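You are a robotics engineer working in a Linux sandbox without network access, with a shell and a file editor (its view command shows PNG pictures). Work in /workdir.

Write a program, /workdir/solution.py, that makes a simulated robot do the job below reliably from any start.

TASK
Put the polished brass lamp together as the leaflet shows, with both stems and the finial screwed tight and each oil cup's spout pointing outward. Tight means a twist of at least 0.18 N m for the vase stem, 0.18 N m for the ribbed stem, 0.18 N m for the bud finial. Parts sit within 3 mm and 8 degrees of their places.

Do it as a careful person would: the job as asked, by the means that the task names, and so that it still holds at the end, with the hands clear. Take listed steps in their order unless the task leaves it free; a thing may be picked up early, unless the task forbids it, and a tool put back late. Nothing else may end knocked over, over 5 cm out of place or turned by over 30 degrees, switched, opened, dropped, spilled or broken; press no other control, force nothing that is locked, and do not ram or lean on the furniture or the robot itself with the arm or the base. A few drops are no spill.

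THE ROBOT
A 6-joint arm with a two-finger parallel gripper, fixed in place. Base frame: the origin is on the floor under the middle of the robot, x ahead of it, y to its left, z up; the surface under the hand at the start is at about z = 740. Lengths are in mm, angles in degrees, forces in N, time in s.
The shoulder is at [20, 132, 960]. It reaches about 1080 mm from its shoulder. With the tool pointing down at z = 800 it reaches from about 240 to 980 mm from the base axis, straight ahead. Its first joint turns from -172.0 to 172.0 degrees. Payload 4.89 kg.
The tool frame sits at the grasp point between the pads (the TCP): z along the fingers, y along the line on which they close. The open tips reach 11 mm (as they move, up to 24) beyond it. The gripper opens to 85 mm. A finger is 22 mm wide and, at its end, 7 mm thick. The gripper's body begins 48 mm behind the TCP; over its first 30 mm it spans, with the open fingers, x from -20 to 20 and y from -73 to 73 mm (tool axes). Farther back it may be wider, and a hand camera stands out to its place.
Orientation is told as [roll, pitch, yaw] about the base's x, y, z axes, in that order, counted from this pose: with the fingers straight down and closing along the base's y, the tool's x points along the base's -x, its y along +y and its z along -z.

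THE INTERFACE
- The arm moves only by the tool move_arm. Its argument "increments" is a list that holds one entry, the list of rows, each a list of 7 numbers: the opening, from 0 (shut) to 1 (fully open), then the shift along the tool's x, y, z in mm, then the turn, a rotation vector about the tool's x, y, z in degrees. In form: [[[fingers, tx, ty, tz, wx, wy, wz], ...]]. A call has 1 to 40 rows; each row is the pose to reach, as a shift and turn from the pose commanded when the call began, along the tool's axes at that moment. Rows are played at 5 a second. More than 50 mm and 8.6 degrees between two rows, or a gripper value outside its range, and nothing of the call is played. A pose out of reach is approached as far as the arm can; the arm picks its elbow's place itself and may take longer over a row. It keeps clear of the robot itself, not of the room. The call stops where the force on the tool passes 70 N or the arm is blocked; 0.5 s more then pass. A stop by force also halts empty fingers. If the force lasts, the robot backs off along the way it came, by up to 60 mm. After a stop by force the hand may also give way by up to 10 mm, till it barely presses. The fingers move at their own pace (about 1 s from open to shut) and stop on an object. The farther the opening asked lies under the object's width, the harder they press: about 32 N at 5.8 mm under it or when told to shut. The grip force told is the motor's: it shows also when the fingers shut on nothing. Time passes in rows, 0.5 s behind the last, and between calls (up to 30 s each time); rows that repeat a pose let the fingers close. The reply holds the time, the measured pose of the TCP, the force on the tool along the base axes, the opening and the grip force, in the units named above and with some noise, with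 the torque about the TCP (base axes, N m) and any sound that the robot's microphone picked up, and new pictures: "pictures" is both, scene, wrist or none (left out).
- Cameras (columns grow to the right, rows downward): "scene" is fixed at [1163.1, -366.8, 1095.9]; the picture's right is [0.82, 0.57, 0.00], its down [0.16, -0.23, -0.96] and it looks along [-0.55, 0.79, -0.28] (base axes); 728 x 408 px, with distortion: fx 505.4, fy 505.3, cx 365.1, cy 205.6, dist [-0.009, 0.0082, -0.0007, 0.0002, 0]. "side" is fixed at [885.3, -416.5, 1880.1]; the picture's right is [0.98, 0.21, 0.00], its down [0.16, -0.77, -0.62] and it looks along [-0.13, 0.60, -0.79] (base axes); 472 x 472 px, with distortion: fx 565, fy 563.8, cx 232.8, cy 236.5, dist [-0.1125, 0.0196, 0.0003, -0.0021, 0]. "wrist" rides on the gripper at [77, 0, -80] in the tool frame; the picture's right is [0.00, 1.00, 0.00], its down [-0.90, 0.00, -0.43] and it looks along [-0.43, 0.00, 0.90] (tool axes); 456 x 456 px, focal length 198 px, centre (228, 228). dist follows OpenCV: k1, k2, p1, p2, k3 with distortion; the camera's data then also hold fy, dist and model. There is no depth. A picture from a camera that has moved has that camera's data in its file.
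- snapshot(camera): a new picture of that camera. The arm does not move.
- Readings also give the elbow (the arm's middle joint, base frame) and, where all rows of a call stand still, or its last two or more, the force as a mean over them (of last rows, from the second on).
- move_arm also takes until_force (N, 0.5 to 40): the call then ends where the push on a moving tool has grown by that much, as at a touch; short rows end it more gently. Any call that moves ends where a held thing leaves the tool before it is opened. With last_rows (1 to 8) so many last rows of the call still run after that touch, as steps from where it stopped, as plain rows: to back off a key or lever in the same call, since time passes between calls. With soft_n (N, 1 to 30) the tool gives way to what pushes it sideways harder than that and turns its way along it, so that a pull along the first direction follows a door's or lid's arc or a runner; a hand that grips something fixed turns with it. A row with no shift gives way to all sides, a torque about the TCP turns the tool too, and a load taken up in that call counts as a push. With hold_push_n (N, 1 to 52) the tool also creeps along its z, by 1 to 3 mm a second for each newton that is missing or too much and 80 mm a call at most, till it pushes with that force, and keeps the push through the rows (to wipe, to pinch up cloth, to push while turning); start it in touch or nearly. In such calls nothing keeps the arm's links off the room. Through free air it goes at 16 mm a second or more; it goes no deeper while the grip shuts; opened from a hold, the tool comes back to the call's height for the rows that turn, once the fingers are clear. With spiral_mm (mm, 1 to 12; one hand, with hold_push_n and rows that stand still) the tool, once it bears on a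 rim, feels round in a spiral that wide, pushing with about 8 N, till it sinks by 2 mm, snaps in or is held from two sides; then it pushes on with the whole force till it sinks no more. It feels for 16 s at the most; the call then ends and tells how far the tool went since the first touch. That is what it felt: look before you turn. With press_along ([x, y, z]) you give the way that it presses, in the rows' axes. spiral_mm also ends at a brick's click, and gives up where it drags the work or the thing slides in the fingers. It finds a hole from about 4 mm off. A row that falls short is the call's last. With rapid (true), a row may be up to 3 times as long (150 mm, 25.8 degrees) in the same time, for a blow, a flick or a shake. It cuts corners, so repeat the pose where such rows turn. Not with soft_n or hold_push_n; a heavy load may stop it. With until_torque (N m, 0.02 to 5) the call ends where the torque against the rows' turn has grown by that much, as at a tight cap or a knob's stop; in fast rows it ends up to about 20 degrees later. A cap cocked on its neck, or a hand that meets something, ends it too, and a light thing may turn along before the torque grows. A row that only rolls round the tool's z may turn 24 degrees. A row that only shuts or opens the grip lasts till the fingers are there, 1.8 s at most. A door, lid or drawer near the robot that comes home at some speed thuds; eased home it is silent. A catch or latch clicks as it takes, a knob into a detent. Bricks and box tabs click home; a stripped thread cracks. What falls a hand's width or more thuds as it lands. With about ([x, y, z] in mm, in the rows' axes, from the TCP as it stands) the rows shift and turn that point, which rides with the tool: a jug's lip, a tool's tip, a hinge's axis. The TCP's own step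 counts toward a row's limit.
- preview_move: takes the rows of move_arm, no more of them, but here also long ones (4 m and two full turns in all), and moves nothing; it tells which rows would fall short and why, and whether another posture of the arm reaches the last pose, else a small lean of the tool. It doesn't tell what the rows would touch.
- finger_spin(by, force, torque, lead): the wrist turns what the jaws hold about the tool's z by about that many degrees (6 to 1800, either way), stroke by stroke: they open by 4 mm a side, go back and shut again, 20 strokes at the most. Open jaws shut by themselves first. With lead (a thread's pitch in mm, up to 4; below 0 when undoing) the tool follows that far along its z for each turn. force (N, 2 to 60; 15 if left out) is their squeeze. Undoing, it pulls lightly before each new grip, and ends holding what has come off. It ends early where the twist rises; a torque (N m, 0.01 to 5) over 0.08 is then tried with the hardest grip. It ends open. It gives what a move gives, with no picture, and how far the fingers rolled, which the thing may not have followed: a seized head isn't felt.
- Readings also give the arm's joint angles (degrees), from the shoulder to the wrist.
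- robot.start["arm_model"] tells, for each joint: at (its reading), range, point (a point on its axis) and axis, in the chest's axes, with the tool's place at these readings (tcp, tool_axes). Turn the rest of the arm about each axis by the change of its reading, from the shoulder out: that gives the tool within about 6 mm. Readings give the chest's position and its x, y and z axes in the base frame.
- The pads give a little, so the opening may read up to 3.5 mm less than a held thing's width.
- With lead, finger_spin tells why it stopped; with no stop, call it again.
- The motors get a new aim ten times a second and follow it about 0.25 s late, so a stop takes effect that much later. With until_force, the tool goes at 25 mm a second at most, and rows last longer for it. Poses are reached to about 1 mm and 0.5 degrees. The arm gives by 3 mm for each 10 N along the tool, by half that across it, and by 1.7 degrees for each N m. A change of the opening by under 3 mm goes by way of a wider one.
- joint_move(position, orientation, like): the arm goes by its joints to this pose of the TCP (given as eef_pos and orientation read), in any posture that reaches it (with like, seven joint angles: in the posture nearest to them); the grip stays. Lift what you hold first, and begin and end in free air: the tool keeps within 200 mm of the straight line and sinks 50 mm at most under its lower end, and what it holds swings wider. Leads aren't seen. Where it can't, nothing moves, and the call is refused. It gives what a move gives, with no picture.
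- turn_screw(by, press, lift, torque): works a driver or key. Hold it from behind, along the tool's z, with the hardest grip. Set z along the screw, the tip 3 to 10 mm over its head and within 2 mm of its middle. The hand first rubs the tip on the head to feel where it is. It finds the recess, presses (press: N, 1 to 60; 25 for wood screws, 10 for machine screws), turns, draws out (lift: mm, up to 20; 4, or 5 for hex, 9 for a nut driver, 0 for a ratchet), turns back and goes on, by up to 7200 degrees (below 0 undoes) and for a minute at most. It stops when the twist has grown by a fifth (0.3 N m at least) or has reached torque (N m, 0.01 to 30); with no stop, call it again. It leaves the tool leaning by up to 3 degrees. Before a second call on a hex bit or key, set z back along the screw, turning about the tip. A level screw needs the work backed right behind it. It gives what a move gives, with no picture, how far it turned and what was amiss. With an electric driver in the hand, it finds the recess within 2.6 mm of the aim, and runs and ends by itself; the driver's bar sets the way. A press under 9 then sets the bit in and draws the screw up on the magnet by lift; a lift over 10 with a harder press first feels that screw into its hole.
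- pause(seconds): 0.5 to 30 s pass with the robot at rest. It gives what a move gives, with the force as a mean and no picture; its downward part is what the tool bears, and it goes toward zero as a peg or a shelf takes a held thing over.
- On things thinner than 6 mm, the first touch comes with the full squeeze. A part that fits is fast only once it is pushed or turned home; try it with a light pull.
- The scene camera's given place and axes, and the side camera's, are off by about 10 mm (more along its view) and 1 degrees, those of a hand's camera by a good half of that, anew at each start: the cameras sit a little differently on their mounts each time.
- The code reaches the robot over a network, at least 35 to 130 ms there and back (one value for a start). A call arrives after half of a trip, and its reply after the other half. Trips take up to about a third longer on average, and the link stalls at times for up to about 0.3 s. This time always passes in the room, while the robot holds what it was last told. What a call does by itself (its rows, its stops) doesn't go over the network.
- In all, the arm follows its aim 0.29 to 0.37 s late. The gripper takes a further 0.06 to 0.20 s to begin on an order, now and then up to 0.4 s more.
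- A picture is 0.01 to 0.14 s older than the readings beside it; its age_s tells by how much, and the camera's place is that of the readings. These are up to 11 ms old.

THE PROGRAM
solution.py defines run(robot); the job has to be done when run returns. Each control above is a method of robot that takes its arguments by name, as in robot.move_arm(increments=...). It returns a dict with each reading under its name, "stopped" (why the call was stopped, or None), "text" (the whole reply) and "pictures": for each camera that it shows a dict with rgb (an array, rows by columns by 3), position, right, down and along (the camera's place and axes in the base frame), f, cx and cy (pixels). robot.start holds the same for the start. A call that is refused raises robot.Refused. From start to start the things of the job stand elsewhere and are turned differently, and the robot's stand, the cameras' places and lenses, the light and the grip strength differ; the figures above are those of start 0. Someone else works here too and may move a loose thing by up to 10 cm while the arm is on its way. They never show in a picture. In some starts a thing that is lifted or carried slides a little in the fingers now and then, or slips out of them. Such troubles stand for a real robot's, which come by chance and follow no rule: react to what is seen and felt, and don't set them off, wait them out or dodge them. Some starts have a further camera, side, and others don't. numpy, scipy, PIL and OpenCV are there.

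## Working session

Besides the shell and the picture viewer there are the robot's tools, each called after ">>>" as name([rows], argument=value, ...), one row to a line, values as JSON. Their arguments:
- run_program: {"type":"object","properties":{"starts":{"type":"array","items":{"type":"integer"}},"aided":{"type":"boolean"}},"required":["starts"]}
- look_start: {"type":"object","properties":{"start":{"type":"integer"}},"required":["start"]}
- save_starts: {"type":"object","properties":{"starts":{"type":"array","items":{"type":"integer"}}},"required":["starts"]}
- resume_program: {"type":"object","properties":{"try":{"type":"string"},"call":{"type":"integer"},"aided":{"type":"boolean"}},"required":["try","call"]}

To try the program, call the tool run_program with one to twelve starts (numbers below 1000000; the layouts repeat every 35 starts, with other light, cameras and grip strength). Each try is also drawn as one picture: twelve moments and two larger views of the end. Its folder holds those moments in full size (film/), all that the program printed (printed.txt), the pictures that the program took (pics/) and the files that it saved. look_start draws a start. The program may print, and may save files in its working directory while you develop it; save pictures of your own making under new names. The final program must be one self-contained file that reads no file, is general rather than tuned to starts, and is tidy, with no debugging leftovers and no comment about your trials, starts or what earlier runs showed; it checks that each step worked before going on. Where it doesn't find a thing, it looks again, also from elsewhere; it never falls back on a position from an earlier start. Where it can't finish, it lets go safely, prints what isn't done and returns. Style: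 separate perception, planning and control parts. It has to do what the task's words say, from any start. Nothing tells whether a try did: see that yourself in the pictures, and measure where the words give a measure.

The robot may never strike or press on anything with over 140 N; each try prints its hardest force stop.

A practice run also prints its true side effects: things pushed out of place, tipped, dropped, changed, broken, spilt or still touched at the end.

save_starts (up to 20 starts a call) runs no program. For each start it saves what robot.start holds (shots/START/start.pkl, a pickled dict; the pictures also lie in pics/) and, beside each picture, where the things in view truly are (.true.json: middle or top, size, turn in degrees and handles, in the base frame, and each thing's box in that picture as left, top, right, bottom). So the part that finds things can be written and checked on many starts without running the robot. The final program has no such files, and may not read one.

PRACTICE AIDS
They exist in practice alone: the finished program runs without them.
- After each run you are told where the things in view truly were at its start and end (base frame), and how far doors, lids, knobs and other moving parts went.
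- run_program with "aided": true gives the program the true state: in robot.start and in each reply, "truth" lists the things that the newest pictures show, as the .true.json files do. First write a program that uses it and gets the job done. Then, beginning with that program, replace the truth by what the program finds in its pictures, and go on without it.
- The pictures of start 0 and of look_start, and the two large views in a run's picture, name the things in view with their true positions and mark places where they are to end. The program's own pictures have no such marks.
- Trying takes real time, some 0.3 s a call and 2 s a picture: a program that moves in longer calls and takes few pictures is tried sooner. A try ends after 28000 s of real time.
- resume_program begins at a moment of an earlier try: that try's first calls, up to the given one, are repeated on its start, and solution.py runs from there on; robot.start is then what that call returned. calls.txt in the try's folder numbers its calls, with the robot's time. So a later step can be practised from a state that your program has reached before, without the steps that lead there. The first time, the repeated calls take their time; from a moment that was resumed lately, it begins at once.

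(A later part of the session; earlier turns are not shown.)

```bash
cd /workdir; sed -n 60,275p src/20_planning.py
```

```text
    return Posture(np.stack(balls, -2) + SHOULDER, bend, (elbow * np.cross(normal, UP)).sum(-1))


def reachable(pose, slack=0.0):
    """Whether the arm gets there without stretching, folding up, or leaning back on its stand."""
    _, bend, ahead = posture(pose)
    stand = np.interp(bearing(pose.p - SHOULDER), (45, 60, 95, 120), (-150, -95, -95, -35))
    return ((bend > LEAST_BEND - slack) & (bend < 150 + slack) & (ahead > stand - 2 * slack)
            & (np.abs(roll_of(pose)) < ROLL_LIMIT + slack))


def hand_balls(opening):
    """Balls (x, y, z, radius) in the tool frame: those of the fingertips, and the others."""
    gap, tip = opening / 2, tip_reach(opening)
    pads = [(x, side * (gap + 4), tip - back, 4.5)
            for side in (-1, 1) for x in (-7.5, 0, 7.5) for back in (4, 12, 20)]
    body = [(x, side * (gap + out), tip - back, radius) for side in (-1, 1) for x in (-5, 5)
            for out, back, radius in ((7, 30, 9), (14, 46, 14))]
    body += [(0, y, -68, 23) for y in (-54, -27, 0, 27, 54)]
    body += [(0, y, -100, 36) for y in (-28, 28)] + [(0, 0, z, 45) for z in (-140, -190)]
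    body += [(84, 0, -94, 25), (50, 0, -115, 22)]
    return np.array(pads, float), np.array(body, float)


def tip_height(pose, opening):
    """The height of the fingers' lowest corner over the table."""
    return (pose.p[..., 2] + pose.R[..., 2, 2] * tip_reach(opening) - 11 * np.abs(pose.R[..., 2, 0])
            - TABLE)


# ---- obstacles and routes ----

class Room:
    """The obstacles for one move: parts as upright cylinders, the leaflet and the table.

    unknown is the height up to which the table may bear parts that have not been found yet.
    """

    def __init__(self, parts, leaflet, unknown=0.0):
        floor = [(0, 0, 1e4, -1e4, TABLE + unknown if unknown else 0)]
        bodies = [part.kind.cylinders(part.pose) for part in parts]
        self.cylinders = np.concatenate([floor, *bodies])
        self.leaflet = leaflet

    def gaps(self, middle, radius, bottom, top):
        """How far beside, and how far over or under, each obstacle these cylinders are."""
        beside = flat_distance(middle[..., None, :], self.cylinders) - self.cylinders[:, 2]
        return beside - radius[..., None], np.maximum(bottom[..., None] - self.cylinders[:, 4],
                                                      self.cylinders[:, 3] - top[..., None])

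    def distance(self, points):
        beside, above = self.gaps(points, np.zeros(1), points[..., 2], points[..., 2])
        gap = (np.hypot(np.maximum(beside, 0), np.maximum(above, 0))
               + np.minimum(np.maximum(beside, above), 0)).min(-1)
        return gap if self.leaflet is None else np.minimum(gap, self.leaflet.distance(points))

    def clearance(self, pose, opening, load=None):
        """The least gap between the room and the robot with its load, for each pose."""
        pads, body = hand_balls(opening)
        links = posture(pose).balls
        centres = np.concatenate([pose.apply(body[:, :3]), links], -2)
        radii = np.r_[body[:, 3], np.full(links.shape[-2], 54.0)]
        gaps = [np.minimum(self.distance(centres), centres[..., 2] - TABLE + 6) - radii,
                self.distance(pose.apply(pads[:, :3])) - pads[:, 3]]
        if load is not None:
            cylinders = load.kind.cylinders(pose.then(load.pose))
            x, y, radius, bottom, top = np.moveaxis(cylinders, -1, 0)
            middle = np.stack([x, y, top], -1)
            gaps += [np.maximum(*self.gaps(middle, radius, bottom, top)).min(-1),
                     self.leaflet.distance(middle) - 0.87 * radius, bottom - TABLE + 4]
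        return np.concatenate(gaps, -1).min(-1)

    def overhang(self, pose, load):
        """Whether the load is over one of the parts, or nearly so."""
        middle = pose.then(load.pose).p
        beside = flat_distance(middle[..., None, :], self.cylinders[1:]) - self.cylinders[1:, 2]
        return (beside < load.kind.radius + 25).any(-1)


def blended(start, goal, places, shares):
    """Poses at these places, with the lean and the last joint's roll part of the way to goal's."""
    first, last = roll_of(start), roll_of(goal)
    return tool_pose(places, unit(start.R[:, 2] + (goal.R[:, 2] - start.R[:, 2]) * shares[:, None]),
                     first + (last - first) * shares)


def between(start, goal, step, turn_step):
    """Poses on the straight way to goal; the last joint turns the way that stays in its range."""
    first, last = roll_of(start), roll_of(goal)
    turn = Rotation.from_matrix(goal.R @ start.R.T).as_rotvec(degrees=True)
    lean = np.degrees(np.linalg.norm(goal.R[:, 2] - start.R[:, 2]))
    swing = abs(wrap(bearing(goal.p - SHOULDER) - bearing(start.p - SHOULDER)))
    count = int(max(np.linalg.norm(goal.p - start.p) / step, np.linalg.norm(turn) / turn_step,
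                    np.hypot(abs(last - first) + 1.2 * swing, lean) / turn_step)) + 1
    share = np.arange(1, count + 1)[:, None] / count
    direct = Pose(start.p + (goal.p - start.p) * share, rotation(turn * share) @ start.R)
    rolls = np.r_[first, roll_of(direct)]
    if np.abs(np.diff(rolls)).max() < 30 and np.abs(rolls).max() < ROLL_LIMIT + 4:
        return direct
    return blended(start, goal, direct.p, share[:, 0])


class Route:
    """The search for a free way from start to goal, on a lattice of poses round them.

    A load is carried low, and round other things rather than over them.
    """
    SPACING = 40.0

    def __init__(self, room, start, goal, opening, load=None):
        self.room, self.start, self.goal, self.opening, self.load = room, start, goal, opening, load
        self.ends = room.clearance(stacked([start, goal]), opening, load)
        self.lowest, self.highest = sorted([start.p[2], goal.p[2]])

    def free(self, poses, margin, slack):
        """Whether the poses keep the margin; near the two ends, their own gaps will do."""
        needed = np.minimum(self.ends[0] + 0.15 * flat_distance(poses.p, self.start.p),
                            self.ends[1] + 0.15 * flat_distance(poses.p, self.goal.p)) - 1.0
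        free = reachable(poses, slack)
        free[free] = (self.room.clearance(poses.at(free), self.opening, self.load)
                      >= np.minimum(needed, margin)[free])
        return free

    def toll(self, poses):
        """The cost of each millimetre of the way at these poses."""
        if self.load is None:
            return np.ones(len(poses.p))
        return 1 + (poses.p[:, 2] - self.lowest) / 50 + 2.0 * self.room.overhang(poses, self.load)

    def passable(self, start, goal, margin, budget=np.inf):
        leg = between(start, goal, 8.0, 4.0)
        return (self.toll(leg).mean() * np.linalg.norm(goal.p - start.p) <= budget
                and self.free(leg, margin, 7.0).all())

    def lattice(self):
        """The lattice's poses and indices, and the numbers of start and goal among them."""
        span = (self.goal.p - self.start.p) * [1, 1, 0] + 1e-6
        count = int(np.linalg.norm(span) / self.SPACING) + 1
        along = unit(span) * self.SPACING
        levels = np.r_[self.lowest + np.array([20, 45, 80, 125, 180, 250]),
                       self.highest + np.array([35, 80, 150])]
        ends = np.array([self.start.p[2], self.goal.p[2] + 1e-6])
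        levels = np.sort(np.r_[ends, levels[np.abs(levels[:, None] - ends).min(1) > 10]])
        i, j, k = combinations(np.arange(-5, count + 6), np.arange(-6, 7), np.arange(len(levels)))
        share = np.clip(i / count, 0, 1)
        places = (self.start.p + span * share[:, None] + along * (i - share * count)[:, None]
                  + np.cross(UP, along) * j[:, None])
        places[:, 2] = levels[k]
        first, last = (np.argmax((i == step) & (j == 0) & (levels[k] == level))
                       for step, level in zip((0, count), ends))
        return blended(self.start, self.goal, places, share), np.c_[i, j, k], first, last

    def search(self, margin):
        """Waypoints that keep this margin, or None."""
        poses, indices, first, last = self.lattice()
        free = self.free(poses, margin, 4.0)
        free[[first, last]] = True
        a, b = cKDTree(indices).query_pairs(1.8, output_type="ndarray").T
        a, b = a[free[a] & free[b]], b[free[a] & free[b]]
        toll = self.toll(poses)
        costs = (np.linalg.norm(poses.p[a] - poses.p[b], axis=1) + 1) * (toll[a] + toll[b]) / 2
        for _ in range(150):
            graph = sparse.csr_matrix((costs, (a, b)), shape=(len(free),) * 2)
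            to_goal, following = dijkstra(graph, False, last, return_predecessors=True)
            if to_goal[first] > 1e8:
                return None
            path = [first]
            while path[-1] != last:
                path.append(following[path[-1]])
            blocked = [step for step in zip(path, path[1:])
                       if not self.passable(*map(poses.at, step), margin)]
            if not blocked:
                return self.straightened([poses.at(node) for node in path], to_goal[path], margin)
            for step in blocked:
                costs[(a == min(step)) & (b == max(step))] = 1e9
        return None

    def straightened(self, path, to_goal, margin):
        """The path with every short cut taken that is free and costs hardly more."""
        way, here = [], 0
        while here < len(path) - 1:
            budgets = 1.05 * (to_goal[here] - to_goal)
            here = next((there for there in range(len(path) - 1, here + 1, -1)
                         if self.passable(path[here], path[there], margin, budgets[there])),
                        here + 1)
            way.append(path[here])
        return way

    def waypoints(self):
        if self.load is None and self.passable(self.start, self.goal, 14.0):
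            return [self.goal]
        way = self.search(12.0) or self.search(5.0)
        if way is None:
            raise Setback("no free way for the hand")
        return way


def plan_withdrawal(room, hand, opening, load):
    """The nearest pose, up or back along the fingers, at which the hand is clear; or None."""
    best = None
    for direction in (UP, -hand.R[:, 2]):
        poses = stacked([hand.shifted(direction * length) for length in range(0, 201, 4)])
        poses = poses.at(slice(max(np.cumprod(reachable(poses, 7.0)).sum(), 1)))
        gaps = room.clearance(poses, opening, load)
        tips = room.distance(poses.p + hand.R[:, 2] * tip_reach(opening))
        end = np.argmax(np.minimum(np.minimum(gaps, tips), 12))
        narrowing = max(min(gaps[0], 5) - gaps[:end + 1].min() - 4, 0)
        score = 0.1 * min(gaps[end], tips[end], 12) - narrowing
        if best is None or score > best[0] + 0.01:
            best = score, poses.at(end) if end else None
    return best[1]


def plan_view(room, hand, lens, target, radius, distance, slant=0.0, roll=None, side=None):
    """A pose from which the hand camera sees the disc about target, unhidden by the fingers.
```

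```bash
cd /workdir; cat src/30_control.py; sed -n 1,300p src/40_job.py
```

```text
# ======================================================================================
# Control
# ======================================================================================

FINGERS_DOWN = np.diag([-1.0, 1.0, -1.0])


class Arm:
    """The robot's controls, in poses of the base frame."""

    def __init__(self, robot):
        self.robot = robot
        self.reading = robot.start
        self.aperture = min(self.width, OPEN)
        self.holding = 0.0      # the width of what is being carried

    @property
    def pose(self):
        turn = Rotation.from_euler("xyz", self.reading["orientation"], degrees=True).as_matrix()
        return Pose(np.array(self.reading["eef_pos"], float), turn @ FINGERS_DOWN)

    @property
    def width(self):
        return self.reading["width"]

    @property
    def stopped(self):
        return self.reading["stopped"] or ""

    def call(self, control, **arguments):
        try:
            self.reading = getattr(self.robot, control)(**arguments)
        except self.robot.Refused as refusal:
            raise Setback(f"the robot refused a call: {refusal}") from refusal
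        slipped = abs(self.width - self.holding) > 3.0 or "left the tool" in self.stopped
        if self.holding and slipped:
            self.holding = 0.0
            raise Setback("the part has slipped in the fingers, or out of them")

    def play(self, rows, **options):
        rows = [[self.aperture / OPEN, *map(float, row)] for row in rows]
        self.call("move_arm", increments=[rows], **options)

    def follow(self, poses, **options):
        """Plays the poses, one to a row. Returns False if the robot stopped on the way."""
        for first in range(0, len(poses), 40):
            back = self.pose.inverse()
            steps = [back.then(pose) for pose in poses[first:first + 40]]
            self.play([np.r_[step.p, Rotation.from_matrix(step.R).as_rotvec(degrees=True)]
                       for step in steps], **options)
            if self.stopped:
                return False
        return True

    def move(self, *waypoints, step=40.0):
        """Goes through the waypoints, and halts at each so that no corner is cut."""
        poses, start = [], self.pose
        for goal in waypoints:
            leg = between(start, goal, step, 7.0)
            poses += [leg.at(k) for k in range(len(leg.p))] + [goal] * 2
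            start = goal
        arrived = self.follow(poses)
        if arrived and 8 < np.linalg.norm(self.pose.p - start.p) < 40:
            arrived = self.follow([start] * 3)
        if not arrived or np.linalg.norm(self.pose.p - start.p) > 8:
            raise Setback(self.stopped or "the arm fell short of its aim")

    def feel(self, goal, force, step):
        """Goes straight to goal. Returns True if it touched something first."""
        leg = between(self.pose, goal, step, 2.0)
        return not self.follow([leg.at(k) for k in range(len(leg.p))], until_force=force)

    def trim(self, goal, tolerance, tries=6):
        """Repeats a small correction until the hand is close to goal."""
        for _ in range(tries):
            error = self.pose.p - goal.p
            if max(np.hypot(*error[:2]), abs(error[2])) < tolerance:
                return
            self.move(goal)

    def grip(self, aperture):
        """Sets the fingers; 0 squeezes."""
        self.aperture, self.holding = min(aperture, OPEN), 0.0
        self.play(np.zeros((3, 6)))

    def let_go(self):
        self.grip(self.width + JAW_ROOM)

    def press_down(self, depth, **options):
        """Creeps along the fingers, by about that depth, until the load bears."""
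        self.play(np.zeros((int(depth / 3) + 7, 6)), hold_push_n=6.0, **options)

    def spin(self, angle, torque):
        """Turns what is between the fingers along its thread.

        Returns the angle rolled, and the twist at which it stopped (0 if it did not stop).
        """
        self.holding = 0.0
        self.call("finger_spin", by=angle, force=20, torque=torque, lead=PITCH * np.sign(angle))
        self.aperture = self.width
        rolled = abs(self.reading.get("fingers rolled", 0.0))
        if "torque asked for" in self.stopped:
            return rolled, torque
        figure = re.search(r"([\d.]+) N m", self.stopped)
        return rolled, float(figure[1]) if figure else 0.0

    def swivel(self, pivot, angle):
        """Turns the hand slowly about the vertical through pivot."""
        hand = self.pose.shifted(-pivot)
        shares = np.r_[np.linspace(0, 1, int(abs(angle) / 3) + 3)[1:], 1, 1]
        poses = [Pose(pivot, rotation(UP * angle * share)).then(hand) for share in shares]
        if not self.follow(poses):
            raise Setback(self.stopped)

    def picture(self):
        return self.robot.snapshot(camera="wrist")["pictures"]["wrist"]
# ======================================================================================
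# The job
# ======================================================================================

FULL_TWIST = 0.5    # aimed at, as the wrist reads it while it turns
LEAST_TWIST = 0.27  # the least such reading that leaves a part tight
MOST_SLIDE = 13.0   # how far a part can slide in the fingers and still be held
SHUT = 1.5          # fingers that close farther than this hold nothing
AIMED = 3.5         # by how much a cup or the bowl may be turned from its place when put on
STILL_AIMED = 6.5   # the same at the end
MOST_SWIVEL = 45.0  # the hand has no room to turn a cup farther on its peg
MOST_SETBACKS = 14  # in a row, without a part added to the lamp
MOST_STEPS = 250
TROUBLES = (Setback, ValueError, IndexError, cv2.error)


def without(kinds, parts):
    """The kinds that are left when one is struck out for each of the parts."""
    kinds = list(kinds)
    for part in parts:
        kinds.remove(part.kind)
    return kinds


def move_together(parts, pose):
    """Notes that the first of the parts has this pose now, and that the others have gone along."""
    change = pose.then(parts[0].pose.inverse())
    for part in parts:
        part.pose = change.then(part.pose)


class Lookout:
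    """Keeps track of where the parts are, and moves the hand among them."""

    def __init__(self, robot):
        self.arm = Arm(robot)
        self.mount = np.zeros(6)
        self.lens = self.look()
        self.table = TableMap()
        self.loose = []     # parts on the table
        self.lamp = []      # parts in their places, from the foot up
        self.load = None    # the part in the hand, with its pose in the tool frame
        self.surveyed = False
        self.setbacks = 0

    @property
    def remaining(self):
        return without(ORDER, self.lamp)

    @property
    def missing(self):
        return without(self.remaining, self.loose)

    @property
    def ring(self):
        return next((part for part in self.lamp if part.kind is RING), None)

    def others(self, part=None):
        return [other for other in self.loose + self.lamp if other is not part]

    def room(self, part=None):
        return Room(self.others(part), self.table.leaflet, 0.0 if self.surveyed else RIBBED.height)

    def travel(self, goal):
        opening = max(self.arm.width, self.arm.aperture)
        route = Route(self.room(), self.arm.pose, goal, opening, self.load)
        self.arm.move(*route.waypoints(), step=30.0 if self.load else 45.0)

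    def withdraw(self):
        """Takes the hand, and its load with it, out of a tight place."""
        pose = plan_withdrawal(self.room(), self.arm.pose, self.arm.width, self.load)
        if pose is not None:
            self.arm.move(pose, step=14.0)

    def look(self):
        return View(self.arm.picture(), self.arm.pose, self.arm.width, self.mount)

    def look_from(self, pose):
        self.travel(pose)
        if self.arm.aperture < OPEN:
            self.arm.grip(OPEN)
        return self.look()

    def look_at(self, target, radius, distance, **wishes):
        return self.look_from(
            plan_view(self.room(), self.arm.pose, self.lens, target, radius, distance, **wishes))

    def sweep(self):
        """Pictures from high up, as far as the table goes; each setback changes their places."""
        span, roll = (700, 640, 760)[self.setbacks % 3], (90, -90, 45, -45)[self.setbacks % 4]
        views, first = [], bearing(self.arm.pose.p - SHOULDER)
        for angles in (first + np.arange(0, 141, 20), first - np.arange(20, 141, 20)):
            for angle in angles[np.abs(angles) < 150]:
                ahead = self.table.cells[self.table.top()] - SHOULDER
                ahead = ahead[np.abs(wrap(bearing(ahead) - angle)) < 11]
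                if views and np.sum(np.hypot(*ahead[:, :2].T) < 1100) < 200:
                    break
                views.append(self.look_from(overhead(angle, span, roll)))
                self.table.add(views[-1])
        return views

    def calibrate(self, overview):
        """Fits the hand camera's mount to pictures of the foot or the drip plate."""
        discs = [part for view in overview for blob in find_blobs(view, self.table, [])
                 for part in [match_blob(FOOT, blob)]
                 if blob.whole and part is not None and agreement(part, [view]) > 0.7]
        if not discs:
            raise Setback("neither the foot nor the drip plate was seen")
        place = min(discs, key=lambda part: abs(flat_distance(part.pose.p, SHOULDER) - 600)).pose.p
        inward = bearing(SHOULDER - place)
        looks = (120, 225, 20), (60, 320, 0), (0, 225, 20), (0, 215, 0), (-120, 225, 20)
        views = [self.look_at(place, FOOT.radius, far, slant=slant, roll=roll, side=inward - roll)
                 for roll, far, slant in looks]
        self.mount = fit_mount(place, views).mount
        for view in [self.lens, *overview, *views]:
            view.set_mount(self.mount)
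        return views

    def follow_lamp(self, view, tolerance):
        """Finds the lamp in the view, in case it has been moved. Returns whether it was seen."""
        lamp = joined(self.lamp)
        fit = fit_outline(lamp, [view], self.loose)
        if fit.support < 0.7:
            guesses = [centred_on(lamp, blob) for blob in find_blobs(view, self.table, self.loose)
                       if flat_distance(blob.place, lamp.pose.p) < 250]
            fits = [fit_outline(guess, [view], self.loose, reaches=(20, 12, 6, 3, 2, 2))
                    for guess in guesses]
            fit = max([fit, *fits], key=lambda fit: fit.support)
        if fit.support > 0.5 and max(flat_distance(fit.pose.p, lamp.pose.p),
                                     0.75 * abs(wrap(fit.pose.yaw - lamp.pose.yaw))) > tolerance:
            move_together(self.lamp, fit.pose)
        return fit.support > 0.5

    def measure_lamp(self, tolerance=3.5):
        lamp = joined(self.lamp)
        wishes = dict(slant=15, side=100 * self.setbacks) if self.setbacks > 1 else {}
        view = self.look_at(lamp.pose.p + UP * 40, lamp.kind.radius + 6,
                            180 + 0.8 * lamp.kind.height, **wishes)
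        if not self.follow_lamp(view, tolerance):
            raise Setback("the lamp was not seen in its place")

    def measure_ring(self):
        """Finds the ring, with the cups on it; it turns along a little when a part is screwed."""
        parts = [part for part in self.lamp if part.kind in (RING, CUP)]
        others = [other for other in self.others() if other not in parts]
        crown = joined(parts)
        view = self.look_at(crown.pose.p, crown.kind.radius + 10, 215 + 15 * self.setbacks)
        fits = [fit_outline(crown.turned(turn), [view], others, reaches=(14, 8, 5, 3, 2, 2))
                for turn in (0, -18, 18, 36)]
        fit = max(fits, key=lambda fit: fit.support * fit.count)
        if fit.support < 0.5:
            raise Setback("the ring was not seen in its place")
        move_together(parts, fit.pose)

    def turn_error(self, part):
        """How far a cup or the bowl is turned from its place; None if it is not seen there."""
        kind, ring = part.kind, self.ring.pose
        outward = bearing(part.pose.p - (ring.p if kind is CUP else SHOULDER))
        looks = {CUP: ((0, None), (25, outward), (25, outward + 90), (25, outward - 90)),
                 BOWL: ((40, outward + 90), (40, outward - 90), (30, outward + 180))}
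        for slant, side in looks[kind]:
            view = self.look_at(part.middle(), kind.radius + 6, 150, slant=slant, side=side)
            fit = fit_any_turn(part, [view], self.others(part), reaches=(12, 8, 5, 3, 2, 2))
            if fit.support > 0.7 and fit.count > 30 and flat_distance(fit.pose.p, part.pose.p) < 6:
                wanted = bearing(fit.pose.p - ring.p) if kind is CUP else ring.yaw + BOWL_TURN
                return wrap(fit.pose.yaw - wanted, kind.period)
        return None

    def search(self, views, wanted, attempt):
        """Looks closely at all brass in the views that no known part explains."""
        slant, turn = ((25, None), (5, None), (35, 90), (35, 270))[attempt]
        known, guesses = self.others(), []
        hints = [blob.place for view in views for blob in find_blobs(view, self.table, known)
                 if view.scale(blob.place) < 2.8]
        while hints:
            place = min(hints, key=lambda hint: flat_distance(hint, self.arm.pose.p))
            side = turn and turn + bearing(place - SHOULDER)
            views.append(self.look_at(place, 45, 225, slant=slant, side=side))
            guesses += guess_parts(views[-1], self.table, wanted, known,
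                                   fallen=bool(self.setbacks or attempt), split=attempt > 0)
            sure = [part for part in guesses if agreement(part, views, known) > 0.72]
            hints = [hint for hint in hints if flat_distance(hint, place) > 30 and all(
                flat_distance(hint, part.middle()) > part.kind.radius + 18 for part in sure)]
        return choose_parts(guesses, views, wanted, known)

    def survey(self):
        """Finds the lamp and every part that is not yet in it."""
        views = self.sweep()
        if self.table.leaflet is None:
            self.table.finish()
        if not self.mount.any():
            views += self.calibrate(views)
        if self.lamp:
            middle = self.lamp[0].middle()
            self.follow_lamp(min(views, key=lambda view: flat_distance(view.camera.p, middle)), 8.0)
        afresh = self.setbacks % 5 == 4
        self.loose = [part for part in self.loose
                      if not afresh and agreement(part, views, self.others(part)) > 0.65]
        for attempt in range(4):
            if self.missing and self.lamp and attempt == 2:
                views += [self.look_at(self.lamp[0].pose.p, 130, 330, slant=35, side=side)
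                          for side in (0, 120, 240)]
            if self.missing:
                self.loose += self.search(views, self.missing, attempt)
        self.surveyed = True
        if self.lamp:
            self.measure_lamp(tolerance=1.5)
        if self.ring:
            self.measure_ring()

    def locate(self, part):
        """Measures a loose part's pose from close by, and makes sure of the room around it."""
        kind, others = part.kind, self.others(part)
        distance = 105 + 1.1 * kind.radius + 0.3 * kind.height
        for attempt in range(3):
            radius = max(kind.radius, 0.6 * kind.height * part.tipped) + 6
            views = [self.look_at(part.middle(), radius, distance)]
            guesses = [part, *guess_parts(views[0], self.table, [kind], others, split=attempt > 0)]
            found = choose_parts(guesses, views, [kind], others)
            if found and (found[0].tipped or views[0].slant(found[0].middle()) > 18 or attempt):
                middle = found[0].middle()
                side = bearing(views[0].camera.p - middle) + 90
                views.append(self.look_at(middle, kind.radius + 12, distance, slant=35, side=side))
                guesses += guess_parts(views[1], self.table, [kind], others, split=attempt > 0)
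                found = choose_parts(guesses, views, [kind], others)
            if not found:
                continue
            fit = fit_any_turn(found[0], views, others, reaches=(10, 5, 3, 2, 2))
            before, part.pose = part.middle(), fit.pose
            strays = [blob for blob in find_blobs(views[0], self.table, self.others(), 10)
                      if flat_distance(blob.place, part.pose.p) < 150]
            if strays and self.setbacks < 3:
                raise Setback(f"something has been moved near the {kind.name}")
            if flat_distance(before, part.middle()) < 25 and fit.support > 0.6:
                return
        if part in self.loose:
            self.loose.remove(part)
        raise Setback(f"the {kind.name} is not where it was")


class Handler(Lookout):
    """Takes parts up from the table and sets them down."""

    def __init__(self, robot):
        super().__init__(robot)
        self.grasp = None

    def reach_round(self, part, grasp, check=True):
        """Brings the open fingers to both sides of the part."""
        arm, name = self.arm, part.kind.name
        arm.grip(grasp.width + JAW_ROOM)
        self.travel(grasp.pose.shifted(grasp.approach))
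        if check:
            fit = fit_outline(part, [self.look()], self.others(part), reaches=(6, 3, 2))
            if fit.support < 0.4 or part.distance_to(Part(part.kind, fit.pose)) > 3.5:
                raise Setback(f"the {name} is not under the hand")
        if arm.feel(grasp.pose, 4.0, 4.0) and np.linalg.norm(arm.pose.p - grasp.pose.p) > 3:
            raise Setback(f"the hand met something on its way to the {name}")
        arm.trim(grasp.pose, 0.6)

    def squeeze(self, part, grasp):
        self.arm.grip(0.0)
        leeway = 8.0 if part.tipped else 0.0
        if not -3.5 - leeway < self.arm.width - grasp.width < 2.5 + leeway:
            raise Setback(f"the fingers did not close properly on the {part.kind.name}")

    def lift(self, part, grasp):
        held = self.arm.pose.inverse().then(part.pose)
        held.p[1] = grasp.pose.inverse().then(part.pose).p[1]   # the closing fingers centre it
        self.load, self.grasp, self.arm.holding = Part(part.kind, held), grasp, self.arm.width
        self.arm.move(self.arm.pose.raised(12), step=6.0)

    def pick(self, part, grasp):
        self.reach_round(part, grasp)
        self.squeeze(part, grasp)
        self.loose.remove(part)
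        self.lift(part, grasp)

    def release(self):
        self.load = None
        self.arm.let_go()

    def set_down(self):
        """Puts the load on a free spot of the table that is well within reach."""
        kind = self.load.kind
        pose = plan_parking(self.table, self.load, self.grasp, self.arm.pose, self.loose, self.lamp)
        self.travel(pose.raised(HOVER + 6))
        self.arm.feel(pose.raised(-2 if tip_height(pose, self.grasp.width) > 3 else 0),
                      2.0 + 0.03 * kind.radius, 1.5)
        part = Part(kind, self.arm.pose.then(self.load.pose))
        axes = part.pose.R if part.tipped else rotation(UP * part.pose.yaw)
        self.loose.append(Part.resting(kind, part.middle(), axes))
        self.release()
        self.withdraw()

    def bring_in(self, part):
        """Moves a part toward where it stands upright and can be taken from straight above."""
        self.locate(part)
        if plan_any_grasp(self.room(part), part) is None:
            part = self.in_the_way(part)
```

```bash
cd /workdir; sed -n 300,600p src/40_job.py
```

```text
            part = self.in_the_way(part)
            self.locate(part)
        grasp = plan_any_grasp(self.room(part), part)
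        if grasp is None:
            raise Setback(f"the {part.kind.name} cannot be reached")
        self.pick(part, grasp)
        self.set_down()

    def in_the_way(self, part):
        """The nearest of the neighbours that keep the hand from this part."""
        near = [other for other in self.loose if other is not part and part.distance_to(other) < 220
                and plan_any_grasp(self.room(other), other)]
        near.sort(key=lambda other: part.distance_to(other) - other.kind.radius)
        for count, other in enumerate(near, 1):
            rest = [thing for thing in self.others(part) if thing not in near[:count]]
            if plan_any_grasp(Room(rest, self.table.leaflet), part):
                return other
        raise Setback(f"the {part.kind.name} cannot be reached")

    def most_awkward(self):
        """Of the parts that could not be fetched where they lie, the one with the most room."""
        def room_to_grasp(part):
            grasp = plan_any_grasp(self.room(part), part)
            return grasp.gap if grasp else -1.0

        site = lamp_site(self.lamp[0])
        awkward = [part for part in self.loose
                   if not is_handy(part, [other for other in self.loose if other is not part], site,
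                                   self.table.leaflet, self.arm.pose)]
        return max(awkward, key=room_to_grasp, default=None)

    def slide_foot(self):
        """Slides the foot a little way by its rod, so that all of the lamp will be in reach."""
        foot = self.lamp[0]
        self.locate(foot)
        shift = lamp_site(foot) - foot.pose.p
        if not shift.any():
            return
        grasp = plain_grasp(foot, bearing(shift) + 90)
        self.reach_round(foot, grasp)
        self.squeeze(foot, grasp)
        self.arm.move(Pose(self.arm.pose.p + shift, grasp.pose.R), step=3.0)
        foot.pose = foot.pose.shifted(shift)
        self.arm.grip(30.0)
        self.withdraw()
        self.locate(foot)


class Job(Handler):
    """Builds the lamp."""

    def __init__(self, robot):
        super().__init__(robot)
        self.pending = []   # the steps that are still owed to the part last put on
        self.turned = 0.0   # how far that part has been screwed

    def insert(self):
        """Lowers the load onto its rod or peg until it bears, and returns its place.

        A part that has slid in the fingers bears early. It counts as put on only if it has sunk
        too deep to be standing on top of the rod; else it is set down and taken anew.
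        """
        arm, kind = self.arm, self.load.kind
        place, pose = plan_seating(self.room(), self.load, arm.pose, lamp_places(kind, self.lamp))
        above = kind.entry - kind.seat
        depth, seated = above - kind.thread, pose.p[2] + kind.thread
        allowed = np.clip(depth - 2.0, 0.9, MOST_SLIDE)
        self.travel(pose.raised(above + HOVER))
        if not arm.feel(pose.raised(above + 3), 3.0, 3.0):
            arm.trim(pose.raised(above + 3), 0.5)
        arm.press_down(depth + 3)
        entered = arm.pose.p[2] < seated + depth - 2.0
        if not entered and arm.pose.p[2] < seated + depth + allowed:
            arm.press_down(depth, spiral_mm=4.0)
            entered = "it sank" in arm.stopped
        if entered and arm.pose.p[2] > seated + 2.0:
            arm.press_down(arm.pose.p[2] - seated)
        slide = arm.pose.p[2] - seated
        if entered and -2.5 < slide < allowed:
            return place
        hanging = arm.pose.then(self.load.pose).raised(-max(slide - depth, 0.0))
        self.load.pose = arm.pose.inverse().then(hanging)
        raise Setback(f"the {kind.name} did not come to its seat")

    def screw(self, part, angle):
        """Turns the part on its thread. Returns the twist at which it stopped, 0 if it did not.

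        Where the pads slip, the hand goes down the thread alone; it is then raised again.
        """
        rolled, twist = self.arm.spin(angle, FULL_TWIST)
        if self.arm.width < part.kind.width - 3.5:
            self.note_gone(part)
            raise Setback(f"the {part.kind.name} has come off its rod")
        self.turned += rolled
        sunk = plain_grasp(part, 0.0).pose.p[2] - self.arm.pose.p[2]
        if sunk > 1.5:
            self.arm.move(self.arm.pose.raised(sunk))
        return twist

    def run_down(self, part):
        """Screws the part between the fingers to the end of its thread. Returns the twist there.

        A part that binds early is undone, and one that spins on is pressed onto its thread.
        """
        arm, kind = self.arm, part.kind
        full = 360.0 * kind.thread / PITCH
        for _ in range(8):
            twist = self.screw(part, 1800)
            if twist and self.turned > 0.75 * full:
                return twist
            if twist:
                arm.spin(-self.turned - 90, FULL_TWIST)
                self.turned = 0.0
            if twist or self.turned > full + 900:
                arm.grip(0.0)
                arm.press_down(kind.thread)
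        raise Setback(f"the {kind.name} did not come to the end of its thread")

    def tighten(self, part):
        """Screws the part down. Where the pads slip before the full twist, it gets more strokes."""
        arm, kind = self.arm, part.kind
        standing = Part(kind, part.pose.raised(max(kind.thread - PITCH * self.turned / 360.0, 0)))
        grasp = plain_grasp(standing, arm.pose.yaw)
        if np.linalg.norm(arm.pose.p - grasp.pose.p) > 6:
            grasp = plan_upright_grasp(self.room(part), standing, arm.pose) or grasp
            self.reach_round(standing, grasp, check=False)
        twist = self.run_down(part)
        for _ in range(2):
            if twist < 0.8 * FULL_TWIST:
                twist = max(twist, self.screw(part, 200))
        move_together(self.lamp, Pose.upright(arm.pose.p, self.lamp[0].pose.yaw))
        arm.grip(kind.width + JAW_ROOM)
        self.withdraw()
        if twist < LEAST_TWIST:
            raise Setback(f"the {kind.name} did not come tight")
        print(f"The {kind.name} is screwed down to {twist:.2f} N m.")

    def aim(self, part, tolerance=AIMED):
        """Turns a cup until its spout points outward, or the bowl until its lips match the arms."""
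        for _ in range(4):
            error = self.turn_error(part)
            if error is None:
                self.note_gone(part)
                raise Setback(f"the {part.kind.name} was not seen in its place")
            if abs(error) < tolerance:
                return
            inward = abs(error) > MOST_SWIVEL
            room, standing = self.room(part), part.turned(0 if inward else error)
            grasp = (plan_upright_grasp(room, standing, self.arm.pose)
                     or plan_leaning_grasp(room, standing)
                     or plain_grasp(standing, part.pose.yaw))
            self.reach_round(standing, grasp, check=False)
            self.squeeze(standing, grasp)
            if inward:
                self.note_gone(part)
                self.lift(part.turned(180), grasp)
                raise Setback(f"the {part.kind.name} faces the wrong way and is taken off again")
            self.arm.swivel(part.pose.p, -error)
            self.arm.let_go()
            self.withdraw()
        raise Setback(f"the {part.kind.name} could not be turned the right way")

    def note_seated(self, part):
        """Counts the part to the lamp, and lists the work and the checks that it still needs."""
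        self.lamp.append(part)
        self.turned = 0.0
        steps = [partial(self.tighten, part)] if part.kind.thread else []
        steps.append(partial(self.aim, part) if part.kind in (CUP, BOWL) else self.measure_lamp)
        if part.kind in (RING, RIBBED, FINIAL):
            steps.append(self.measure_ring)
        if part.kind is FINIAL:
            steps += [partial(self.aim, cup, STILL_AIMED) for cup in self.lamp if cup.kind is CUP]
        self.pending[:0] = steps

    def note_gone(self, part):
        """Strikes the part that is being worked on from the lamp, with the steps owed to it."""
        self.lamp.remove(part)
        self.pending = [] if part.kind.thread else self.pending[1:]

    def add_to_lamp(self, kind):
        """Fetches a part of this kind and puts it on; of the cups, one that faces the robot."""
        part = min((part for part in self.loose if part.kind is kind),
                   key=lambda part: abs(wrap(part.pose.yaw - bearing(SHOULDER - part.pose.p))))
        self.locate(part)
        if kind is FOOT:
            self.loose.remove(part)
            self.lamp.append(part)
            return
        places = lamp_places(kind, self.lamp)
        grasp = plan_upright_grasp(self.room(part), part, self.arm.pose, places)
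        if grasp is None:
            self.bring_in(part)
            return
        self.pick(part, grasp)
        self.note_seated(Part(kind, self.insert()))
        self.load = None
        if not kind.thread:
            self.arm.let_go()
            self.withdraw()

    def feel_for(self, kind):
        """Tries by touch whether a part that slipped has fallen onto its rod or peg."""
        for place in lamp_places(kind, self.lamp)[:5 if kind is CUP else 1]:
            part = Part(kind, place.raised(kind.thread))
            grasp = plan_upright_grasp(self.room(), part, self.arm.pose)
            if grasp is None:
                continue
            self.reach_round(part, grasp, check=False)
            self.arm.grip(0.0)
            found = abs(self.arm.width - kind.width) < 3.5
            self.arm.grip(kind.width + JAW_ROOM)
            self.withdraw()
            if found:
                self.note_seated(Part(kind, place))
                return
        raise Setback(f"the {kind.name} was not found")

    def next_step(self):
        if not self.surveyed:
            self.survey()
        elif self.lamp and self.missing and self.missing == self.remaining[:1]:
            self.feel_for(self.missing[0])
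        elif self.missing:
            raise Setback("not found: " + ", ".join(kind.name for kind in self.missing))
        elif self.pending:
            self.pending[0]()
            self.pending.pop(0)
            if not self.pending:
                self.setbacks = 0
        elif self.lamp and (part := self.most_awkward()):
            self.bring_in(part)
        elif len(self.lamp) == 1 and (lamp_site(self.lamp[0]) != self.lamp[0].pose.p).any():
            self.slide_foot()
        else:
            self.add_to_lamp(self.remaining[0])

    def recover(self):
        """Frees the hand after a setback; the table is then looked over again."""
        arm = self.arm
        if arm.aperture == 0.0:
            arm.grip(0.0)
            if arm.width < SHUT:
                self.load = None
            elif self.load is None:
                arm.let_go()
            else:
                arm.holding = arm.width
                self.withdraw()
                self.set_down()
        self.withdraw()         # from among the parts that are known,
        self.surveyed = False
        self.withdraw()         # and on to above any that are not

    def assemble(self):
        step = self.next_step
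        for _ in range(MOST_STEPS):
            if not (self.remaining or self.pending) or self.setbacks >= MOST_SETBACKS:
                break
            try:
                step()
                step = self.next_step
            except TROUBLES as trouble:
                print(f"Looking again: {trouble}")
                self.setbacks += 1
                step = self.recover

    def leave(self):
        """Lets go of what is still held, where it cannot fall, and takes the hand clear."""
        arm = self.arm
        arm.holding = 0.0
        if self.load and arm.width >= SHUT:
            arm.feel(arm.pose.raised(2 - tip_height(arm.pose, arm.width)), 4.0, 4.0)
        self.release()
        self.withdraw()
        if self.lamp:
            side = bearing(self.lamp[0].pose.p - SHOULDER)
            self.travel(overhead(side - np.copysign(35, side), 560, 0))


def run(robot):
    job = Job(robot)
    job.assemble()
    try:
        job.leave()
    except TROUBLES as trouble:
        print(f"The hand could not be taken clear: {trouble}")
    if job.remaining:
        print("Not put on: " + ", ".join(kind.name for kind in job.remaining))
    if job.pending:
        print(f"Not tightened or not checked: {job.lamp[-1].kind.name}")
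    if not (job.remaining or job.pending):
        print("The lamp is together.")
```

```bash
cd /workdir; ls runs | sed 's/_.*//' | uniq -c | tail -12; for d in runs/027* runs/028* runs/029*; do echo "$d: $(grep -h 'Looking again' $d/printed.txt | sed 's/Looking again: //' | cut -c1-60 | tr '\n' ';')"; done; cat tools/endcheck.py; cat tools/ends.py
```

```text
     12 023
      1 024
      2 025
     10 026
     12 027
     12 028
     11 029
      2 030
      1 031
      1 032
      6 033
      4 034
runs/027_start100: the place of the oil cup is out of reach;
runs/027_start101: 
runs/027_start102: 
runs/027_start103: 
runs/027_start104: the large bead is not where it was;the part has slipped in the fingers, or out of them;
runs/027_start105: the oil cup is not under the hand;
runs/027_start106: something has been moved near the oil cup;
runs/027_start107: something has been moved near the oil cup;
runs/027_start108: 
runs/027_start109: 
runs/027_start110: 
runs/027_start111: the part has slipped in the fingers, or out of them;the part has slipped in the fingers, or out of them;stopped in row 3: the held thing left the tool; the commande;
runs/028_start112: something has been moved near the lipped bowl;something has been moved near the bud finial;
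runs/028_start113: 
runs/028_start114: 
runs/028_start115: 
runs/028_start116: 
runs/028_start117: the part has slipped in the fingers, or out of them;the oil cup is not under the hand;the part has slipped in the fingers, or out of them;
runs/028_start118: 
runs/028_start119: the drip plate is not under the hand;the part has slipped in the fingers, or out of them;the lipped bowl did not come to its seat;
runs/028_start120: the part has slipped in the fingers, or out of them;
runs/028_start121: 
runs/028_start122: the part has slipped in the fingers, or out of them;
runs/028_start123: 
runs/029_start124: 
runs/029_start125: 
runs/029_start126: 
runs/029_start127: 
runs/029_start128: the part has slipped in the fingers, or out of them;the part has slipped in the fingers, or out of them;
runs/029_start129: the bud finial is not where it was;the bud finial is not where it was;the part has slipped in the fingers, or out of them;
runs/029_start130: the part has slipped in the fingers, or out of them;the part has slipped in the fingers, or out of them;the part has slipped in the fingers, or out of them;the bud finial did not come to the end of its thread;the bud finial did not come to the end of its thread;the bud finial did not come to the end of its thread;the bud finial did not come to the end of its thread;the bud finial did not come to the end of its thread;the bud finial did not come to the end of its thread;the bud finial did not come to the end of its thread;the bud finial did not come to the end of its thread;the bud finial did not come to the end of its thread;the bud finial did not come to the end of its thread;the bud finial did not come to the end of its thread;the bud finial did not come to the end of its thread;the bud finial did not come to the end of its thread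;the bud finial did not come to the end of its thread;
runs/029_start131: 
runs/029_start132: the large bead is not under the hand;the ribbed stem did not come to the end of its thread;the ribbed stem did not come to the end of its thread;the ribbed stem did not come to the end of its thread;the ribbed stem did not come to the end of its thread;the ribbed stem did not come to the end of its thread;the ribbed stem did not come to the end of its thread;the ribbed stem did not come to the end of its thread;the ribbed stem did not come to the end of its thread;the ribbed stem did not come to the end of its thread;the ribbed stem did not come to the end of its thread;the ribbed stem did not come to the end of its thread;the ribbed stem did not come to the end of its thread;the ribbed stem did not come to the end of its thread;the ribbed stem did not come to the end of its thread;
runs/029_start133: something has been moved near the oil cup;
runs/029_start134: 
"""endcheck.py FILE: each line = start, then x y z yaw for foot, plate, large bead, ring, 5 cups, bowl, small bead, vase, ribbed, finial"""
import sys, numpy as np
Z=[779,783,801,870]+[879]*5+[938,956,850,926,983]
w=lambda a,p=360:(a+p/2)%p-p/2
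for line in open(sys.argv[1]):
    v=[float(x) for x in line.replace(',',' ').split()]
    if not v: continue
    s,a=int(v[0]),np.array(v[1:]).reshape(14,4)
    ax=a[0,:2]; d=a[:,:2]-ax; r=np.hypot(*d.T)
    cups=a[4:9]; b=np.degrees(np.arctan2(d[4:9,1],d[4:9,0]))
    print(s,'dz max',np.abs(a[:,2]-Z).max(),'| off axis max %.1f'%r[[1,2,9,10,11,12,13]].max(),'| ring %.1f'%r[3],
      '| cup r %.1f..%.1f'%(r[4:9].min(),r[4:9].max()),'| spout vs outward %.1f'%np.abs(w(cups[:,3]-90-b)).max(),
      '| vs arm %.0f'%np.abs(w(cups[:,3]-a[3,3],72)).max(),'| bowl-ring %.0f'%w(a[9,3]-a[3,3],72))
import glob,sys
from PIL import Image, ImageDraw
ims=[]
for d in sorted(glob.glob(f'/workdir/runs/{sys.argv[1]}_start*')):
    im=Image.open(sorted(glob.glob(d+'/film/*.png'))[-1]).convert('RGB').resize((480,300))
    ImageDraw.Draw(im).text((4,2),d.split('start')[-1],fill='red'); ims.append(im)
M=Image.new('RGB',(480*3,300*((len(ims)+2)//3)))
for k,i in enumerate(ims): M.paste(i,(480*(k%3),300*(k//3)))
M.save(f'/workdir/tmp/ends{sys.argv[1]}.png')
```

```bash
cd /workdir; cat dev/lib.py; cat dev/mock.py; ls shots | head -50 | tr '\n' ' '; head -c 2500 runs/034_start7/log.txt
```

```text
import sys,pickle,glob,os
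os.chdir('/workdir')
exec(''.join(open(f).read()+'\n' for f in sorted(glob.glob('src/*.py'))))
sys.path.insert(0,'tools'); from mont import *
np.set_printoptions(precision=2,suppress=True,linewidth=200)
KINDS={k.name:k for k in ORDER}
def rundir(n): return glob.glob(f'runs/{int(n):03d}_*')[0]
def recs(n): return pickle.load(open(rundir(n)+'/views.pkl','rb'))
def view_of(r,mount=None): return View(r['picture'],Pose(*r['hand']),r['width'],r['mount'] if mount is None else mount)
def parts_of(r): return [Part(KINDS[n],Pose(*p)) for n,p in r['parts']]
def truth_parts(r):
    out=[]
    for t in r['truth'] or []:
        if t['name'] not in KINDS: continue
        k=KINDS[t['name']]; c=np.array(t['centre'],float)
        yaw=t['yaw']+{'oil cup':-90,'five-armed ring':-90,'lipped bowl':54}.get(k.name,0)
        if k is CUP: c=c-4.5*heading(np.array(float(yaw)))
        if k is RING: c=c-6.3*heading(np.array(float(yaw)))
        out.append(Part(k,Pose.upright(c,yaw,t['foot_top_z'][0]-TABLE)))
    return out
def show(v,parts=(),zoom=1,gamma=.7,crop=None,half=75):
    im=(255*(v.image/255)**gamma).astype(np.uint8)
    if zoom!=1: im=cv2.resize(im,None,fx=zoom,fy=zoom,interpolation=cv2.INTER_CUBIC)
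    for p in parts:
        if v.depth(p.pose.p)<20: continue
        P,N=v.outline(p.pieces())
        for u in np.round((v.project(P)+.5)*zoom-.5).astype(int)[::2 if zoom<2 else 1]:
            if (u>=0).all() and (u<456*zoom).all(): im[u[1],u[0]]=(0,255,255)
    if crop is not None:
        c=np.clip(v.project(crop),half,456-half); a=((c-half)*zoom).astype(int); im=im[a[1]:a[1]+2*half*zoom,a[0]:a[0]+2*half*zoom]
    return im
exec(open('/workdir/dev/lib.py').read())
import time, traceback, io, contextlib
W=pickle.load(open('tmp/worlds.pkl','rb'))
class FakeArm:
    def __init__(s,job,hand): s.job=job; s.pose=hand; s.width=s.aperture=OPEN; s.holding=0.; s.stopped='x'; s.target=0
    def move(s,*way,step=40.):
        job=s.job; gone=0
        for goal in way:
            leg=between(s.pose,goal,step,7.)
            ok=reachable(leg,9.)
            if not ok.all(): job.notes.append(f'unreach {traceback.extract_stack()[-2].name}')
            for k in range(len(leg.p)):
                gone+=np.linalg.norm(leg.p[k]-s.pose.p); s.pose=leg.at(k)
                if job.load and s.holding and gone>job.drop_at and job.drop(): s.width=0; s.holding=0; raise Setback('drop')
    def feel(s,goal,force,step): s.move(goal); return False
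    def trim(s,*a): pass
    def grip(s,a):
        s.aperture=min(a,OPEN); s.holding=0
        if a: s.width=s.aperture
    def let_go(s): s.grip(s.width+JAW_ROOM)
    def swivel(s,pivot,angle): s.pose=Pose(pivot,rotation(UP*angle)).then(s.pose.shifted(-pivot))
    def press_down(s,depth,**k): s.pose=s.pose.raised(-(depth-3)-3)
    def spin(s,angle,torque):
        t=s.job.lamp[-1].kind.thread; s.pose=tool_pose(s.pose.p-UP*t,-UP,np.array(s.job.rng.uniform(-150,150))); s.width=s.aperture=s.width+14; s.holding=0; return 360*t/PITCH,.5
class Mock(Job):
    def __init__(s,w,rng):
        s.rng=rng; s.arm=FakeArm(s,Pose(*w['hand'])); s.lens=view_of(w['lens']); s.mount=w['lens']['mount']
        s.table=TableMap(); s.table.inset=w['inset']; s.table.leaflet=Leaflet(Pose(*w['leaflet']))
        s.loose=[Part(KINDS[n],Pose(*p)) for n,p in w['parts']]; s.lamp=[]; s.load=None; s.surveyed=False; s.setbacks=0
        s.grasp=None; s.pending=[]; s.turned=0.; s.notes=[]; s.drop_at=1e9; s.drops=0; s.picks=0
    def free(s,part,gap=3):
        pts=part.pose.apply(part.kind.points[::5]); 
        for o in s.others(part):
            q=o.pose.apply(o.kind.points[::5]); q=q[q[:,2]<TABLE+100]
            if len(q) and cKDTree(q[:,:2]).query(pts[:,:2])[0].min()<gap or flat_distance(o.middle(),part.middle())<max(o.kind.radius,part.kind.radius)*(o.pose.p[2]<TABLE+100): return False
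        return s.table.edge_distance(pts).min()>15 and s.table.leaflet.distance(pts).min()>15
    def shove(s,part):
        old=part.pose
        for _ in range(50):
            part.pose=Part(part.kind,old.shifted(heading(np.array(s.rng.uniform(0,360)))*s.rng.uniform(40,100))).turned(s.rng.uniform(-40,40)).pose
            if s.free(part,10) and flat_distance(part.pose.p,SHOULDER)<1020: s.notes.append(f'shove {part.kind.name}'); return
        part.pose=old
    def drop(s):
        held=Part(s.load.kind,s.arm.pose.then(s.load.pose)); k=held.kind; s.drop_at=1e9
        for _ in range(20):
            tilt=s.rng.choice([0,*k.rests]); R=rotation(UP*s.rng.uniform(0,360))@rotation([0,tilt,0])@rotation(UP*s.rng.uniform(0,360))
            p=Part.resting(k,held.middle()+heading(np.array(s.rng.uniform(0,360)))*s.rng.uniform(0,70),R)
            if s.free(p): s.loose.append(p); s.drops+=1; s.notes.append(f'drop {k.name} {tilt} {flat_distance(p.middle(),SHOULDER):.0f}'); return True
        return False
    def look(s): return s.lens
    def survey(s):
        span,roll=(700,640,760)[s.setbacks%3],(90,-90,45,-45)[s.setbacks%4]
        s.look_from(overhead(bearing(s.arm.pose.p-SHOULDER),span,roll)); s.surveyed=True
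        if s.lamp: s.measure_lamp(1.5)
        if s.ring: s.measure_ring()
    def follow_lamp(s,v,t): return True
    def measure_ring(s):
        crown=joined([p for p in s.lamp if p.kind in (RING,CUP)]); s.look_at(crown.pose.p,crown.kind.radius+10,215+15*s.setbacks)
    def locate(s,part):
        k=part.kind; d=105+1.1*k.radius+.3*k.height
        s.look_at(part.middle(),max(k.radius,.6*k.height*part.tipped)+6,d)
        if part.tipped: s.look_at(part.middle(),k.radius+12,d,slant=35,side=s.rng.uniform(0,360))
    def reach_round(s,part,grasp,check=True): Job.reach_round(s,part,grasp,False)
    def squeeze(s,part,grasp): s.arm.aperture=0.; s.arm.width=grasp.width
    def pick(s,part,grasp):
        s.picks+=1; s.drop_at=1e9; Job.pick(s,part,grasp)
        if s.rng.random()<.12 and s.drops<4: s.drop_at=s.rng.uniform(0,300)
    def set_down(s):
        Job.set_down(s); p=s.loose[-1]
        if p.tipped:
            t=min([0,*p.kind.rests],key=lambda t:abs(t-p.pose.tilt))
            if p.kind is CUP and p.pose.tilt<125: t=61
            ax=p.pose.R[:,2]; p.pose=Part.resting(p.kind,p.middle(),rotation(heading(bearing(ax)+90)*(t-p.pose.tilt))@p.pose.R).pose
    def turn_error(s,part):
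        o=bearing(part.pose.p-(s.ring.pose.p if part.kind is CUP else SHOULDER))
        s.look_at(part.middle(),part.kind.radius+6,150,**(dict(slant=0) if part.kind is CUP else dict(slant=40,side=o+90)))
        return s.rng.choice([0,8],p=[.9,.1]) if s.remaining or LATE else 0.
LATE=False
def one(layout,seed):
    rng=np.random.default_rng(seed); job=Mock(W[layout],rng)
    if seed%2: job.shove([p for p in job.loose if p.kind is FOOT][0])
    for _ in range(2): job.shove(job.loose[rng.integers(len(job.loose))])
    out=io.StringIO(); t=time.process_time()
    with contextlib.redirect_stdout(out):
        try: job.assemble(); job.drop_at=1e9; job.leave()
        except Exception: print('Looking',traceback.format_exc()[-600:])
    why=[l[15:] for l in out.getvalue().split('\n') if l.strip() and not l.startswith('The ') and 'drop' not in l]
    done=not(job.remaining or job.pending)
    print(layout,seed,'ok' if done else 'FAIL',f'picks {job.picks} {time.process_time()-t:.0f}s',{w:why.count(w) for w in why}, [n for n in job.notes if not done or n.startswith('unr')], '' if done else (len(job.lamp),job.lamp and job.lamp[0].pose.p),flush=True)
    return job
if __name__=='__main__':
    MOST_SETBACKS=6
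    for seed in range(int(sys.argv[1]),int(sys.argv[2])):
        L=sorted(W); one(L[seed//2%len(L)],seed)
0 1 10 11 12 13 14 15 16 17 18 19 2 20 21 22 23 24 25 26 27 28 29 3 30 31 32 33 34 35 36 37 38 39 4 5 6 7 8 9 mount [-2.06  1.48  2.89  0.5  -0.75  0.5 ] 0.9996376811594203 [ 581.61 -281.41  740.  ]
[80.1] survey done, 18 pictures, leaflet [ 909.13 -276.77  740.  ] 1
     lamp foot [ 582.14 -282.13  740.  ] err [ 0.14 -1.13  0.  ]
     drip plate [547.07 -58.59 740.  ] err [-0.93 -1.59  0.  ]
     lipped bowl [ 758.14 -334.48  740.  ] err [ 0.14 -0.48  0.  ] yaw 1.0
     oil cup [ 852.47 -581.54  740.  ] err [ 0.37 -0.46  0.  ] yaw 0.6
     large bead [731.01  94.11 740.  ] err [1.01 0.11 0.  ]
     small bead [ 862.53 -685.5   740.  ] err [ 0.53 -1.5   0.  ]
     vase stem [500.22  81.77 740.  ] err [-1.78 -1.23  0.  ]
     oil cup [ 563.9  -450.21  740.  ] err [ 0.51 -1.42  0.  ] yaw -0.6
     oil cup [ 724.73 -502.73  740.  ] err [-0.73 -0.2   0.  ] yaw -0.5
     oil cup [ 528.72 -675.65  740.  ] err [ 0.69 -0.76  0.  ] yaw -0.1
     oil cup [ 601.31 -575.17  740.  ] err [ 1.99 -0.02  0.  ] yaw -0.7
     bud finial [ 747.64 -435.51  740.  ] err [-0.36 -0.51  0.  ]
     ribbed stem [882.92 188.16 740.  ] err [0.92 1.16 0.  ]
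     five-armed ring [774.75 -69.21 740.  ] err [2.54 1.69 0.  ] yaw 0.4
[89.7] located lamp foot [ 582.  -281.9  740. ] support 1.00/570 err [ 0.  -0.9  0. ]
[95.1] located oil cup [ 851.4  -581.94  740.  ] support 1.00/162 err [-0.69 -0.86  0.  ] yaw 0.2
[110.1]   grip w 43.7/44 F 40.4 tilt 28>28 gap 39.4 roll -143 hover support 0.99/154 [0.18 0.45 0.  ]
[125.6]   set down [ 475.47 -550.46  740.  ] err [ 0.48 -1.12  0.  ] yaw 0.7
[132.3] located small bead [ 861.86 -685.04  740.  ] support 1.00/254 err [-0.14 -1.04  0.  ]
Looking again: the small bead is not under the hand
[180.9]   lamp True support 1.00/322 fit [-0.04  0.74  0.  ] 0.0 err [ 0.  -0.9  0. ]
[189.9]   lamp True support 1.00/504 fit [0.11 0.22 0.  ] 0.0 err [ 0.  -0.9  0. ]
[189.9] survey done, 33 pictures, leaflet [ 909.13 -276.77  740.  ] 1
     oil cup [ 475.47 -550.46  740.  ] err [ 0.48 -1.12  0.  ] yaw 0.7
     small bead [ 872.21 -780.33  740.  ] err [ 1.21 -1.33  0.  ]
[196.5] located small bead [ 872.05 -779.78  740.  ] support 0.95/354 err [ 1.05 -0.78  0.  ]
Looking again: the small bead cannot be reached
[228.1]   lamp True support 1.00/302 fit [-0.77 -0.23  0.  ] 0.0 err [ 0.  -0.9  0. ]
[232.9]   lamp True support 1.00/496 fit [-0.04  0.73  0.  ] 0.0 err [ 0.  -0.9  0. ]
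[232.9] survey done, 44 pictures, leaflet [ 909.13 -276.77  740.  ] 1
[241.7] located small bead [ 871.96 -779.69  740.  ] support 0.95/361 err [ 0.96 -0.69  0.  ]
Looking again: the small bead
```

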